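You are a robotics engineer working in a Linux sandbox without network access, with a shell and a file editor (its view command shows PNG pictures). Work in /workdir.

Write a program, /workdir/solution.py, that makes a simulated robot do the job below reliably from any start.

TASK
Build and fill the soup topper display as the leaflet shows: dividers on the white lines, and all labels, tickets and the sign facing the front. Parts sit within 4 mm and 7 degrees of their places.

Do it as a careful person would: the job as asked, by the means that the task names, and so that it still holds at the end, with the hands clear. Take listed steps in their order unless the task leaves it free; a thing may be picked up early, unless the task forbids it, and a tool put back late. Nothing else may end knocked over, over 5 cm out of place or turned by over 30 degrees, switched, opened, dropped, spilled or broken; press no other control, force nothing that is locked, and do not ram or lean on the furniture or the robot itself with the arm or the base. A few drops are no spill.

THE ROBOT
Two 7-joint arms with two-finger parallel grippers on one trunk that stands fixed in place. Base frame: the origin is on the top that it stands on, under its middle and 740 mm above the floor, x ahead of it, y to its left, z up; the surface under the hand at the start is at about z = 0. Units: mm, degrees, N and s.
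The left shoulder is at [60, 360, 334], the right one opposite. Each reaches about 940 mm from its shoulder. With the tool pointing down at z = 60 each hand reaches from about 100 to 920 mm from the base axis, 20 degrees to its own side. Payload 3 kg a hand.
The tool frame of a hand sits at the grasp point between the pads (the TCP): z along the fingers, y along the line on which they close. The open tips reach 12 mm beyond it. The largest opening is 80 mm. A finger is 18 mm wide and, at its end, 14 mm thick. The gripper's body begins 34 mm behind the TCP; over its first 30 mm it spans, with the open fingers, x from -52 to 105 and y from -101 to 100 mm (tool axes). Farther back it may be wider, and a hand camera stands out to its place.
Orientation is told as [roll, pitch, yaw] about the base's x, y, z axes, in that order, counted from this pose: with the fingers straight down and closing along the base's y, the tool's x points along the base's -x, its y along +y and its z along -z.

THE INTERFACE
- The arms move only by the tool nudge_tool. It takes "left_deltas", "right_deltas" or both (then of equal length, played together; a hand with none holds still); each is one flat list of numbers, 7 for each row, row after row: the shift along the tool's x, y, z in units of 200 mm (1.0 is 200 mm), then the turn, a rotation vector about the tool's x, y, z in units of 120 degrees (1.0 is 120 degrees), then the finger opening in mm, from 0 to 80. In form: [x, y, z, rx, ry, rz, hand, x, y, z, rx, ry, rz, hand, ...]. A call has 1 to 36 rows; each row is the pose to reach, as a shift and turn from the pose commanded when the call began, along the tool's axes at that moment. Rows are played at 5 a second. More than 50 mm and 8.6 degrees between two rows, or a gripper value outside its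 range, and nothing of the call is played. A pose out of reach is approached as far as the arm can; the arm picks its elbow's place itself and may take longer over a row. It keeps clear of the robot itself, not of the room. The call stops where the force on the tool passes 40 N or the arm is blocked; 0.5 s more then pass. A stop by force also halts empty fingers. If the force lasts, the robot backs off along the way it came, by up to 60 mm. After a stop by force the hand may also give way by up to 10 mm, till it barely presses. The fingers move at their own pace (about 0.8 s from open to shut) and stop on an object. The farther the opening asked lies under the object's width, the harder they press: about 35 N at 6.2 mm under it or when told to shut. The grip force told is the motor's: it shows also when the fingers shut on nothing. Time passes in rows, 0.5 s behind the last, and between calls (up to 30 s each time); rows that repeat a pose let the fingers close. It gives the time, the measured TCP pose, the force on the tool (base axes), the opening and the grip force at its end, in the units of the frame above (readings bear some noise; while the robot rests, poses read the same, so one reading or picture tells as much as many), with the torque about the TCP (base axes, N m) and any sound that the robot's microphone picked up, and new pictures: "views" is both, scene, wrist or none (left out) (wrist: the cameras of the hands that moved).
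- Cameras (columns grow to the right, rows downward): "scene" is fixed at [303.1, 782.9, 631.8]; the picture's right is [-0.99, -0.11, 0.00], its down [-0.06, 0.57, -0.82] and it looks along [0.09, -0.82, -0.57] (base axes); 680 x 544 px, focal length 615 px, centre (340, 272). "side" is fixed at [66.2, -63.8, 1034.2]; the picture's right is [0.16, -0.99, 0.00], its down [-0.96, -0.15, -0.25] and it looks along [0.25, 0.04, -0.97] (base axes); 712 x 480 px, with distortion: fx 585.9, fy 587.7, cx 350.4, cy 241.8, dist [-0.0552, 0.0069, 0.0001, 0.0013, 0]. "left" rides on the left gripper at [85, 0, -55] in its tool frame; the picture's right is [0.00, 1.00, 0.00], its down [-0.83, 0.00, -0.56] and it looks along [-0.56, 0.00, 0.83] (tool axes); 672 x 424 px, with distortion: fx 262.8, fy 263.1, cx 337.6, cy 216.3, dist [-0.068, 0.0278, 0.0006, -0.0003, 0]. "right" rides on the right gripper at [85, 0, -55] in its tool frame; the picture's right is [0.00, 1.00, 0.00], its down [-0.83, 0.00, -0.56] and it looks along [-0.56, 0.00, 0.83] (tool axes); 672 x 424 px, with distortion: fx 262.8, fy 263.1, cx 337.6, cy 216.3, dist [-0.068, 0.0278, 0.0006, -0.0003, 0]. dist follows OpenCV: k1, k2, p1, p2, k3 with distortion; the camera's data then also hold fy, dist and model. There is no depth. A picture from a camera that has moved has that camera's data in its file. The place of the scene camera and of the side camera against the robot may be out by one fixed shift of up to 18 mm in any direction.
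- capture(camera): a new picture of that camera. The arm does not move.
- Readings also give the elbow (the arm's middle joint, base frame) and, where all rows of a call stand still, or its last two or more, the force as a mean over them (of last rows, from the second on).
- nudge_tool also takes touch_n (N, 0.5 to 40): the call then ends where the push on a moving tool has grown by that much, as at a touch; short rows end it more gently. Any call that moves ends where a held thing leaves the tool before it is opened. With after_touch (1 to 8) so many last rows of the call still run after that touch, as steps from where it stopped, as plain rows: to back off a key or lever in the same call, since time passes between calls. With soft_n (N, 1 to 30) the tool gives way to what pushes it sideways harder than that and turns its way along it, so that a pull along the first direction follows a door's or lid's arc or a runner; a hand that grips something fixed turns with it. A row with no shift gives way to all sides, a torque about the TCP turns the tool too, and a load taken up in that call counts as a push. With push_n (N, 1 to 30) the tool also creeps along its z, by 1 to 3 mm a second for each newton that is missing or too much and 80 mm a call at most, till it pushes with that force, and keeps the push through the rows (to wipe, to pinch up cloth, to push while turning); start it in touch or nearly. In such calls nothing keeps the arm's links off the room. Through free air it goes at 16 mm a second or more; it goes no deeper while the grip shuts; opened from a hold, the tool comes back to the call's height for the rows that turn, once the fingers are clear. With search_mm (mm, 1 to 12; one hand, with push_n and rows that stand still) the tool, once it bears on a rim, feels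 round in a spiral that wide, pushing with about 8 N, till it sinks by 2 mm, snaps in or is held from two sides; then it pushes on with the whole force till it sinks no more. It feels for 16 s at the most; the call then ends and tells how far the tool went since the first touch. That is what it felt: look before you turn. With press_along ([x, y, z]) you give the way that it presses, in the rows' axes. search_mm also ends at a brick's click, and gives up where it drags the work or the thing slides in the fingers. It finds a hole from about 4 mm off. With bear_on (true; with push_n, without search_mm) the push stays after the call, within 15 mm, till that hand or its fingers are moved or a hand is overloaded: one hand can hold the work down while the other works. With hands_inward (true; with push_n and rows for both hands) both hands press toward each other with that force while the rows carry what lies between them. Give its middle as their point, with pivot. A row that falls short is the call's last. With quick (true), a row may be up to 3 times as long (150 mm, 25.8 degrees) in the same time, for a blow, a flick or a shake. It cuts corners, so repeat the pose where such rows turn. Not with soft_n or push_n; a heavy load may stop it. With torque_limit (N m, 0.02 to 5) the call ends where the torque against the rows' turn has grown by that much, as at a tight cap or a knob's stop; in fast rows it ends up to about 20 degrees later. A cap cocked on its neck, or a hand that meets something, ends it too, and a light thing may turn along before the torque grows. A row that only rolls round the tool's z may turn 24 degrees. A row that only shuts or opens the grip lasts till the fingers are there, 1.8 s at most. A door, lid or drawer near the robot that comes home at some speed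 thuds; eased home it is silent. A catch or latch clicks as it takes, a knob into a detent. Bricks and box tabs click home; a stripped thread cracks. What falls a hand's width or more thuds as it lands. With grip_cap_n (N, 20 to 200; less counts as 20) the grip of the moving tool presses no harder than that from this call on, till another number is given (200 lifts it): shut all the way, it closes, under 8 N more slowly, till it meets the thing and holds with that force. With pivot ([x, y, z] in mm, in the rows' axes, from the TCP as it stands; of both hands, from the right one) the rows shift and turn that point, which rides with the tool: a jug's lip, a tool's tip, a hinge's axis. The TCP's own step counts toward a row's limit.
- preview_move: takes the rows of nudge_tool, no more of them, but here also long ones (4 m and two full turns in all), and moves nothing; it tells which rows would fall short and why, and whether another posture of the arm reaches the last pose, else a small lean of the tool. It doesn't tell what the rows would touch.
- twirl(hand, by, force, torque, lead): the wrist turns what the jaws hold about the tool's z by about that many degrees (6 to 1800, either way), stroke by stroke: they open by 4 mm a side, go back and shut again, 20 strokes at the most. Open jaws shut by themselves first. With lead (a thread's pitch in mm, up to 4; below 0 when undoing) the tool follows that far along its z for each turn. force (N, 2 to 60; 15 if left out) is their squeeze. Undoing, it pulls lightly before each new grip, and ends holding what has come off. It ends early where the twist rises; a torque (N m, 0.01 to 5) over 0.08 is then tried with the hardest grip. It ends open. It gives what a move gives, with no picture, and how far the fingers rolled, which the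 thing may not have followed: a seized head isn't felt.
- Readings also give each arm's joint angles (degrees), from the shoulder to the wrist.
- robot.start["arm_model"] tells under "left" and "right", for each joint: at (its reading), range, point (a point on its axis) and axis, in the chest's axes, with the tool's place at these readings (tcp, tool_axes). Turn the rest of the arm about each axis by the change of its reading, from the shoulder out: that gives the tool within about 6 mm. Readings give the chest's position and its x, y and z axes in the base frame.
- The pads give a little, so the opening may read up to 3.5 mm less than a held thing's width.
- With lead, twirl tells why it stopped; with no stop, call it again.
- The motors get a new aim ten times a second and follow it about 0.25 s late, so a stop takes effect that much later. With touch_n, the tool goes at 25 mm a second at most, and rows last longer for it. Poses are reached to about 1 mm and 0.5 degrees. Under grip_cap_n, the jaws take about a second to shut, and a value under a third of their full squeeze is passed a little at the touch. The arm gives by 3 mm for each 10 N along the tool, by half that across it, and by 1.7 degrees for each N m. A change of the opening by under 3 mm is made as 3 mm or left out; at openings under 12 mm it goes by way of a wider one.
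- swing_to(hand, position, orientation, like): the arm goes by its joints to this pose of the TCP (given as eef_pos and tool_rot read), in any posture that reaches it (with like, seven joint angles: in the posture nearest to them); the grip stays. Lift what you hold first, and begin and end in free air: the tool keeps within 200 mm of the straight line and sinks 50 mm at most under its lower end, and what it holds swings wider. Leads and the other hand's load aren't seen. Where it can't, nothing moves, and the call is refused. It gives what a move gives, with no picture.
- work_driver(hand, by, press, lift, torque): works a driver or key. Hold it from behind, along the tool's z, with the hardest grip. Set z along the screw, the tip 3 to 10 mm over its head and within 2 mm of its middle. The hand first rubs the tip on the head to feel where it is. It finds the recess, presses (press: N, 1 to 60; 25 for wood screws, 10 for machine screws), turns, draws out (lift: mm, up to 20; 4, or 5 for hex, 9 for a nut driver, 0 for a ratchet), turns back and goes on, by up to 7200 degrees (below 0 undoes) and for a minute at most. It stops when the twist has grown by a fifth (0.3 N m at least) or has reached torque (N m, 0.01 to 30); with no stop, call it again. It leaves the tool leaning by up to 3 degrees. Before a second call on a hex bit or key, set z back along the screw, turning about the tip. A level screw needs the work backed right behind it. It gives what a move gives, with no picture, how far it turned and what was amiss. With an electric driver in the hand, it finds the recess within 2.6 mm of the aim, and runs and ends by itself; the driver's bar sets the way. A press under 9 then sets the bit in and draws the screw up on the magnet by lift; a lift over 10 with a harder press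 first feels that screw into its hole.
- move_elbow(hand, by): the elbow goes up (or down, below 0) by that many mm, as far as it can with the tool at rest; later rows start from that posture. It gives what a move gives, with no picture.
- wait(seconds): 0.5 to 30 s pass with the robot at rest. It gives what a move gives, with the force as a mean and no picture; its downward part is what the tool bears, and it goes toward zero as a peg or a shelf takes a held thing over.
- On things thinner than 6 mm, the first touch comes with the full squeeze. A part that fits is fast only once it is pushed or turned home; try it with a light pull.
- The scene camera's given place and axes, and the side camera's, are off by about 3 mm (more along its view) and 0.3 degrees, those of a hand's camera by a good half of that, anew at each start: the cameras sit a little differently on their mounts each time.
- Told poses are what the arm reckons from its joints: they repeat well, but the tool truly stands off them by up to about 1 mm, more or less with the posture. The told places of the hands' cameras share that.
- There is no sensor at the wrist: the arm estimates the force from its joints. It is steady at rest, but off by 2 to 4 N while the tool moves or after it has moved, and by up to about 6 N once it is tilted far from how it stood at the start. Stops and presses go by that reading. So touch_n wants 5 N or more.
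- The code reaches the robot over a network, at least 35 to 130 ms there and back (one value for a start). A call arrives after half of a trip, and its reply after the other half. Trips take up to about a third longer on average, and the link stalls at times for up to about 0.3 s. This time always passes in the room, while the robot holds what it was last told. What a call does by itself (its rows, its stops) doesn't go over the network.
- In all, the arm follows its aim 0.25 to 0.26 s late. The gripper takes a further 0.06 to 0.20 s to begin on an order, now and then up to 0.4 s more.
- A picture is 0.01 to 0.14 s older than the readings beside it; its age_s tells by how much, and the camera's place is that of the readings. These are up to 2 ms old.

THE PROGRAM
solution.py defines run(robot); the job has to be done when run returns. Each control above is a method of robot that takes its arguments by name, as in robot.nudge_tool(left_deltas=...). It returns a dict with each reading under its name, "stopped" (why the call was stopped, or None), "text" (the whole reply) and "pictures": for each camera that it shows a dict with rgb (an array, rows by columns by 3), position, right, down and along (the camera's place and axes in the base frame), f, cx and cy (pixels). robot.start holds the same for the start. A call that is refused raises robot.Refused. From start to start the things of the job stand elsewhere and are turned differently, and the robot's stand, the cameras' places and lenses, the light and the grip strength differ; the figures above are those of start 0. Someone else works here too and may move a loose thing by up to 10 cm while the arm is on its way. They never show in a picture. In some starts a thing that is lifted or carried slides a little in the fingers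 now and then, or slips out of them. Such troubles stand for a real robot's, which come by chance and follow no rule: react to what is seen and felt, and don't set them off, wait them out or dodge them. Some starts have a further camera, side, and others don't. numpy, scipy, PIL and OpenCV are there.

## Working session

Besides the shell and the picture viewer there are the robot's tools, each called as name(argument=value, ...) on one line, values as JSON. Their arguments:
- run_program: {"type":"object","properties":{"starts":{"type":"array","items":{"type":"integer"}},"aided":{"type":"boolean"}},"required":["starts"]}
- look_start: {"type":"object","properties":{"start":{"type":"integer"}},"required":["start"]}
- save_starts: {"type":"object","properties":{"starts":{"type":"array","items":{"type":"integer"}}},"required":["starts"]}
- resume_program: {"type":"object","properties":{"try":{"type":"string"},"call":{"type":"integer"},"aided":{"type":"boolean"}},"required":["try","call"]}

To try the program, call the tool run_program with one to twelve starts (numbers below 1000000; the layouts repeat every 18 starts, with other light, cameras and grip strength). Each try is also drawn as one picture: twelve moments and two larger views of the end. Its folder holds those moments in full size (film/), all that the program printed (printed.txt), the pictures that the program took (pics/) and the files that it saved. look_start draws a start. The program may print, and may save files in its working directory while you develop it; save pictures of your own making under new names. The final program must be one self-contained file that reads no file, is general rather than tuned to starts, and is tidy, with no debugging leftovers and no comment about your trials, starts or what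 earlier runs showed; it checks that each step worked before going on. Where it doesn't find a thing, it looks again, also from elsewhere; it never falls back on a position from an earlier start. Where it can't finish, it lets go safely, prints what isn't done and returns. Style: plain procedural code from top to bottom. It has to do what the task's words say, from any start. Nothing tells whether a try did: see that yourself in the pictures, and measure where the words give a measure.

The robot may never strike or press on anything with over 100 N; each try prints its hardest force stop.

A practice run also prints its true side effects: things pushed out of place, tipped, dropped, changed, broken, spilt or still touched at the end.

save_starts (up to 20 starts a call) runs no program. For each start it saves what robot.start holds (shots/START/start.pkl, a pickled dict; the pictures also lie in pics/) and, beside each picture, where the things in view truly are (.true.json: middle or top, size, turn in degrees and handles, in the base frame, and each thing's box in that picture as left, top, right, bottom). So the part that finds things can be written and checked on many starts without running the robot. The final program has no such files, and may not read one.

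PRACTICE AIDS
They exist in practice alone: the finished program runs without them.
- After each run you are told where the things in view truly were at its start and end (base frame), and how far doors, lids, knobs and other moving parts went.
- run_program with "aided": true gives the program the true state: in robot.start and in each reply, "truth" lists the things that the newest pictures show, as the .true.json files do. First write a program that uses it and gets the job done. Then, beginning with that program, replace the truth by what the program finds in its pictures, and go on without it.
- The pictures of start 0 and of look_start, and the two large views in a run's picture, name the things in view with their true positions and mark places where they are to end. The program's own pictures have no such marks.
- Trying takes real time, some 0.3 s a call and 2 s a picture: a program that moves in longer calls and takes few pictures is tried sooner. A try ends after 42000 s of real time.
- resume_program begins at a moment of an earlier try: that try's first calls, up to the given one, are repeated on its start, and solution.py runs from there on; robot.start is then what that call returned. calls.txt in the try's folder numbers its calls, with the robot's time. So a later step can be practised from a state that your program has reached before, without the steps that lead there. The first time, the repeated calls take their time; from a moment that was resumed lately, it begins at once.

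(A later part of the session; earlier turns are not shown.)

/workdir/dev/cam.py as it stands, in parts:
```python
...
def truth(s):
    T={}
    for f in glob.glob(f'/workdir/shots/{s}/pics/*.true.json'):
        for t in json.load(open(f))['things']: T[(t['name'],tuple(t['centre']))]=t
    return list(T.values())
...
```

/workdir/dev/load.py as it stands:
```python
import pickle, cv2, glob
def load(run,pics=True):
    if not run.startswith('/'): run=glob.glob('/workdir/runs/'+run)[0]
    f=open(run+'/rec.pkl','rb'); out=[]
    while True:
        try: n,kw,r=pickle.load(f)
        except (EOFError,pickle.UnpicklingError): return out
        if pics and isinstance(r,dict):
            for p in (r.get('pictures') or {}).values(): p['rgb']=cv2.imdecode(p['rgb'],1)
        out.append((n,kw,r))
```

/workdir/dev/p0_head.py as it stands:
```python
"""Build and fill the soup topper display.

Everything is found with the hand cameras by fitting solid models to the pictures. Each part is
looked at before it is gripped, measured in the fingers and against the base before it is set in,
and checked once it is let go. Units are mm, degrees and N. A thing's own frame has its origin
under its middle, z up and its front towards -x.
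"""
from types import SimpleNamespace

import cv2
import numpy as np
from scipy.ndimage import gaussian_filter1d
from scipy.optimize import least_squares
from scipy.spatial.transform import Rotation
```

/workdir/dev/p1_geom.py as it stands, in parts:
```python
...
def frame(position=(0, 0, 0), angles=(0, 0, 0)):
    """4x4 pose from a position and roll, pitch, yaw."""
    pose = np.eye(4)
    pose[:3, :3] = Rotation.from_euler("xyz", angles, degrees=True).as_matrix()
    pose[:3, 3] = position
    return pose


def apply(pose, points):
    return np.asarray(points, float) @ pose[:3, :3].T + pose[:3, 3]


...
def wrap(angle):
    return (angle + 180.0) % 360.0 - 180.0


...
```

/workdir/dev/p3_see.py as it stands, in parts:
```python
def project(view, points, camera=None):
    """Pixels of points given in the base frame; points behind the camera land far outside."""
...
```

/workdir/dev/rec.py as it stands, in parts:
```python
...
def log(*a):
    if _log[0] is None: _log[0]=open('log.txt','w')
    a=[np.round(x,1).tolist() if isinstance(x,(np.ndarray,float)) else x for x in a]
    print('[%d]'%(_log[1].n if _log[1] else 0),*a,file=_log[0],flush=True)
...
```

View /workdir/view/a.png

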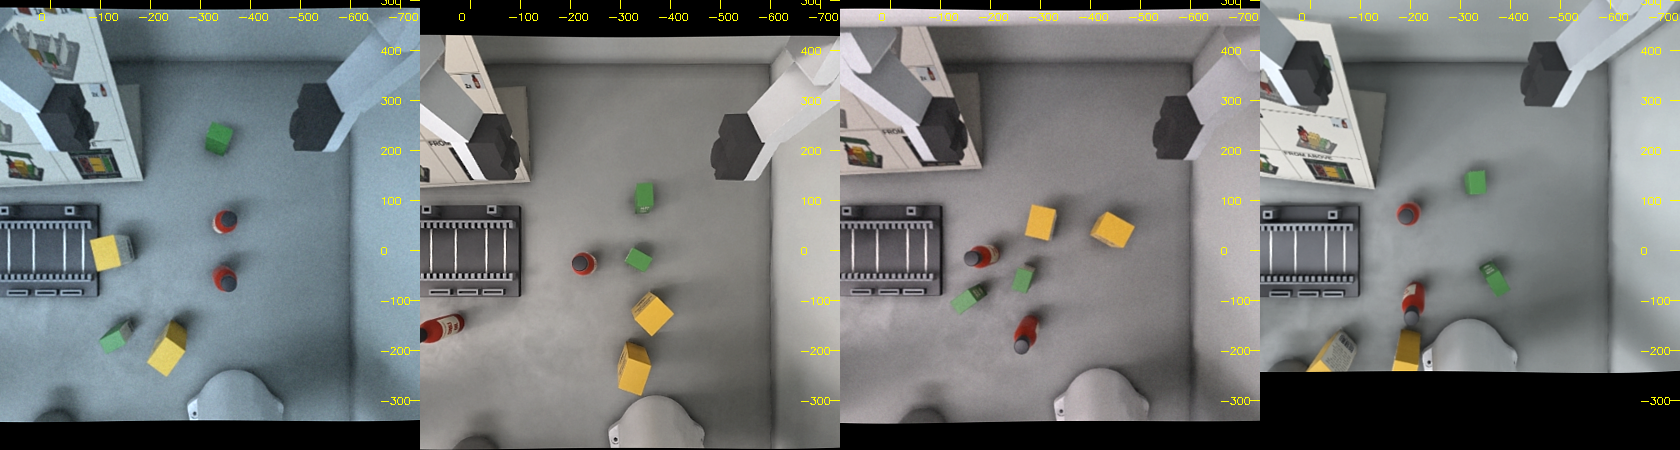

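View /workdir/view/b.png

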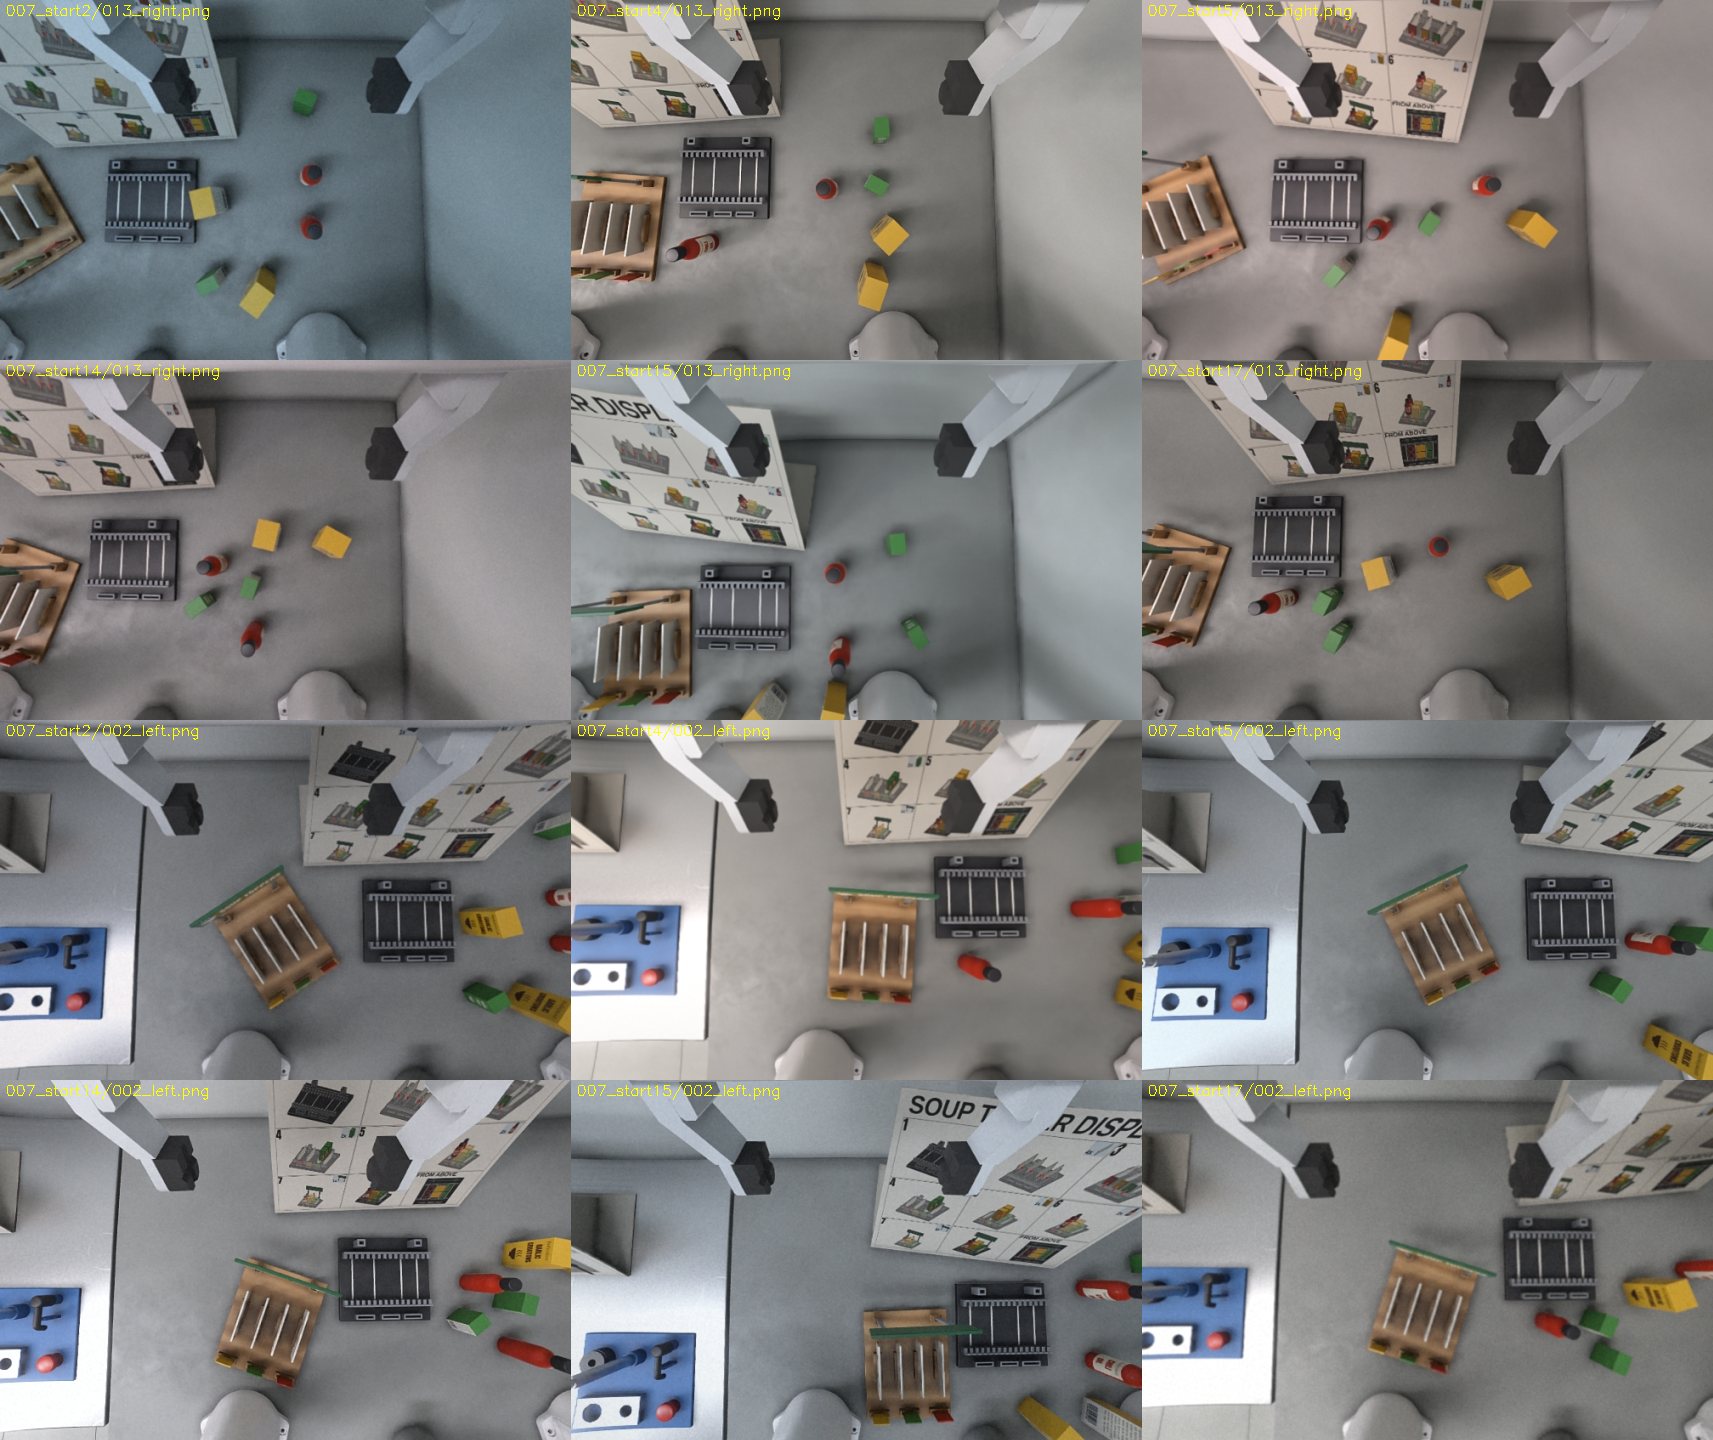

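```bash
cd /workdir
python3 - <<'E'
import pickle,cv2,numpy as np
ims=[]
for s in (1,7,9):
    S=pickle.load(open(f'runs/006_start{s}/shots.pkl','rb'))
    if s==1: print([p['tag'] for p in S])
    ims.append(np.hstack([p['rgb'][::-1,::-1,::-1][:,176:496] for p in S[:6]]))
cv2.imwrite('view/a.png',np.vstack(ims))
E
cat > dev/col.py <<'E'
import sys; sys.path.insert(0,'/workdir/dev')
from load import load
from cam import truth
exec(open('/workdir/dev/p0_head.py').read()); exec(open('/workdir/dev/p1_geom.py').read()); exec(open('/workdir/dev/p3_see.py').read())
from dims import fingers
out={}
for s in (2,4,5,14,15,17):
    R=load(f'007_start{s}')
    for n,kw,r in R:
        if n!='capture': continue
        p=r['pictures'][kw['camera']]
        c=np.eye(4); c[:3,:3]=np.c_[p['right'],p['down'],p['along']]; c[:3,3]=p['position']
        v=dict(camera=c,fx=p['f'],fy=p['fy'],cx=p['cx'],cy=p['cy'],dist=p['dist'])
        rgb=p['rgb'].astype(np.float32); f=rgb[::4,::4].reshape(-1,3)+1; g=np.median(f/f.mean(1,keepdims=True),0)*np.median(f.mean(1)); rgb/=g
        hsv=cv2.cvtColor(cv2.GaussianBlur(rgb,(0,0),.8),cv2.COLOR_RGB2HSV)
        for t in truth(s):
            pose=frame((*t['centre'][:2],0),(0,0,t['yaw']+90)); nm=t['name']
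            pts={'herb salt carton':[(0,0,62),(0,0,45)],'crouton carton':[(0,0,92),(0,0,70)],'chili oil bottle':[(0,0,66)],'header sign':[(0,80,134),(0,-80,134)],'parts block':[(-70,0,10),(70,0,10),(0,0,10)],'display base':[(0,0,12),(75,0,12)],'lane divider':[(0,0,48),(30,0,48)],'leaflet':[(-96+.63*20,200,20),(-96+.63*20,70,20),(-96+.63*20,-70,20)]}.get(nm,[(0,0,42)])
            for k,q in enumerate(project(v,apply(pose,pts))):
                if 5<q[0]<667 and 5<q[1]<280: out.setdefault(nm,[]).append(hsv[int(round(q[1])),int(round(q[0]))])
for k,a in out.items():
    a=np.array(a); a[:,0]=wrap(a[:,0]-60)+60
    print(k,len(a),*[np.percentile(a[:,j],[5,15,50,85,95]).round(2 if j else 0).tolist() for j in range(3)])
E
python3 dev/col.py | sed -E 's/([0-9]\.[0-9]{2})[0-9]+/\1/g'
```

```text
['', 'held', 'over', 'held', 'over', 'held', 'over', '', 'chili', 'chili', 'crouton', 'crouton']
lane divider 248 [19.0, 23.0, 26.0, 30.0, 41.0] [0.04, 0.05, 0.08, 0.22, 0.31] [0.63, 0.84, 1.25, 1.46, 1.57]
header sign 50 [66.0, 113.0, 139.0, 144.0, 145.0] [0.12, 0.16, 0.28, 0.4, 0.42] [0.42, 0.49, 0.68, 0.84, 0.98]
herb salt carton 119 [112.0, 113.0, 115.0, 116.0, 117.0] [0.27, 0.29, 0.43, 0.47, 0.5] [0.65, 0.82, 0.99, 1.17, 1.2]
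green price ticket 29 [77.0, 83.0, 93.0, 99.0, 101.0] [0.27, 0.43, 0.54, 0.58, 0.59] [0.42, 0.45, 0.51, 0.7, 0.95]
crouton carton 83 [40.0, 40.0, 42.0, 43.0, 43.0] [0.59, 0.61, 0.69, 0.73, 0.76] [1.34, 1.43, 1.55, 1.71, 1.76]
yellow price ticket 26 [37.0, 39.0, 39.0, 41.0, 41.0] [0.35, 0.62, 0.77, 0.83, 0.84] [0.74, 0.83, 0.98, 1.15, 1.26]
red price ticket 29 [7.0, 7.0, 9.0, 11.0, 11.0] [0.44, 0.55, 0.75, 0.84, 0.85] [0.6, 0.66, 0.78, 1.03, 1.28]
leaflet 94 [25.0, 27.0, 31.0, 34.0, 37.0] [0.06, 0.06, 0.07, 0.08, 0.08] [1.07, 1.12, 1.27, 1.39, 1.49]
parts block 17 [24.0, 25.0, 29.0, 30.0, 33.0] [0.16, 0.23, 0.36, 0.41, 0.45] [0.55, 0.56, 1.19, 1.31, 1.35]
chili oil bottle 59 [-102.0, -84.0, 6.0, 7.0, 229.0] [0.04, 0.06, 0.43, 0.77, 0.81] [0.28, 0.35, 0.48, 1.0, 1.15]
display base 69 [-114.0, -110.0, -88.0, 231.0, 237.0] [0.04, 0.04, 0.05, 0.07, 0.09] [0.33, 0.35, 0.43, 0.7, 0.87]
```

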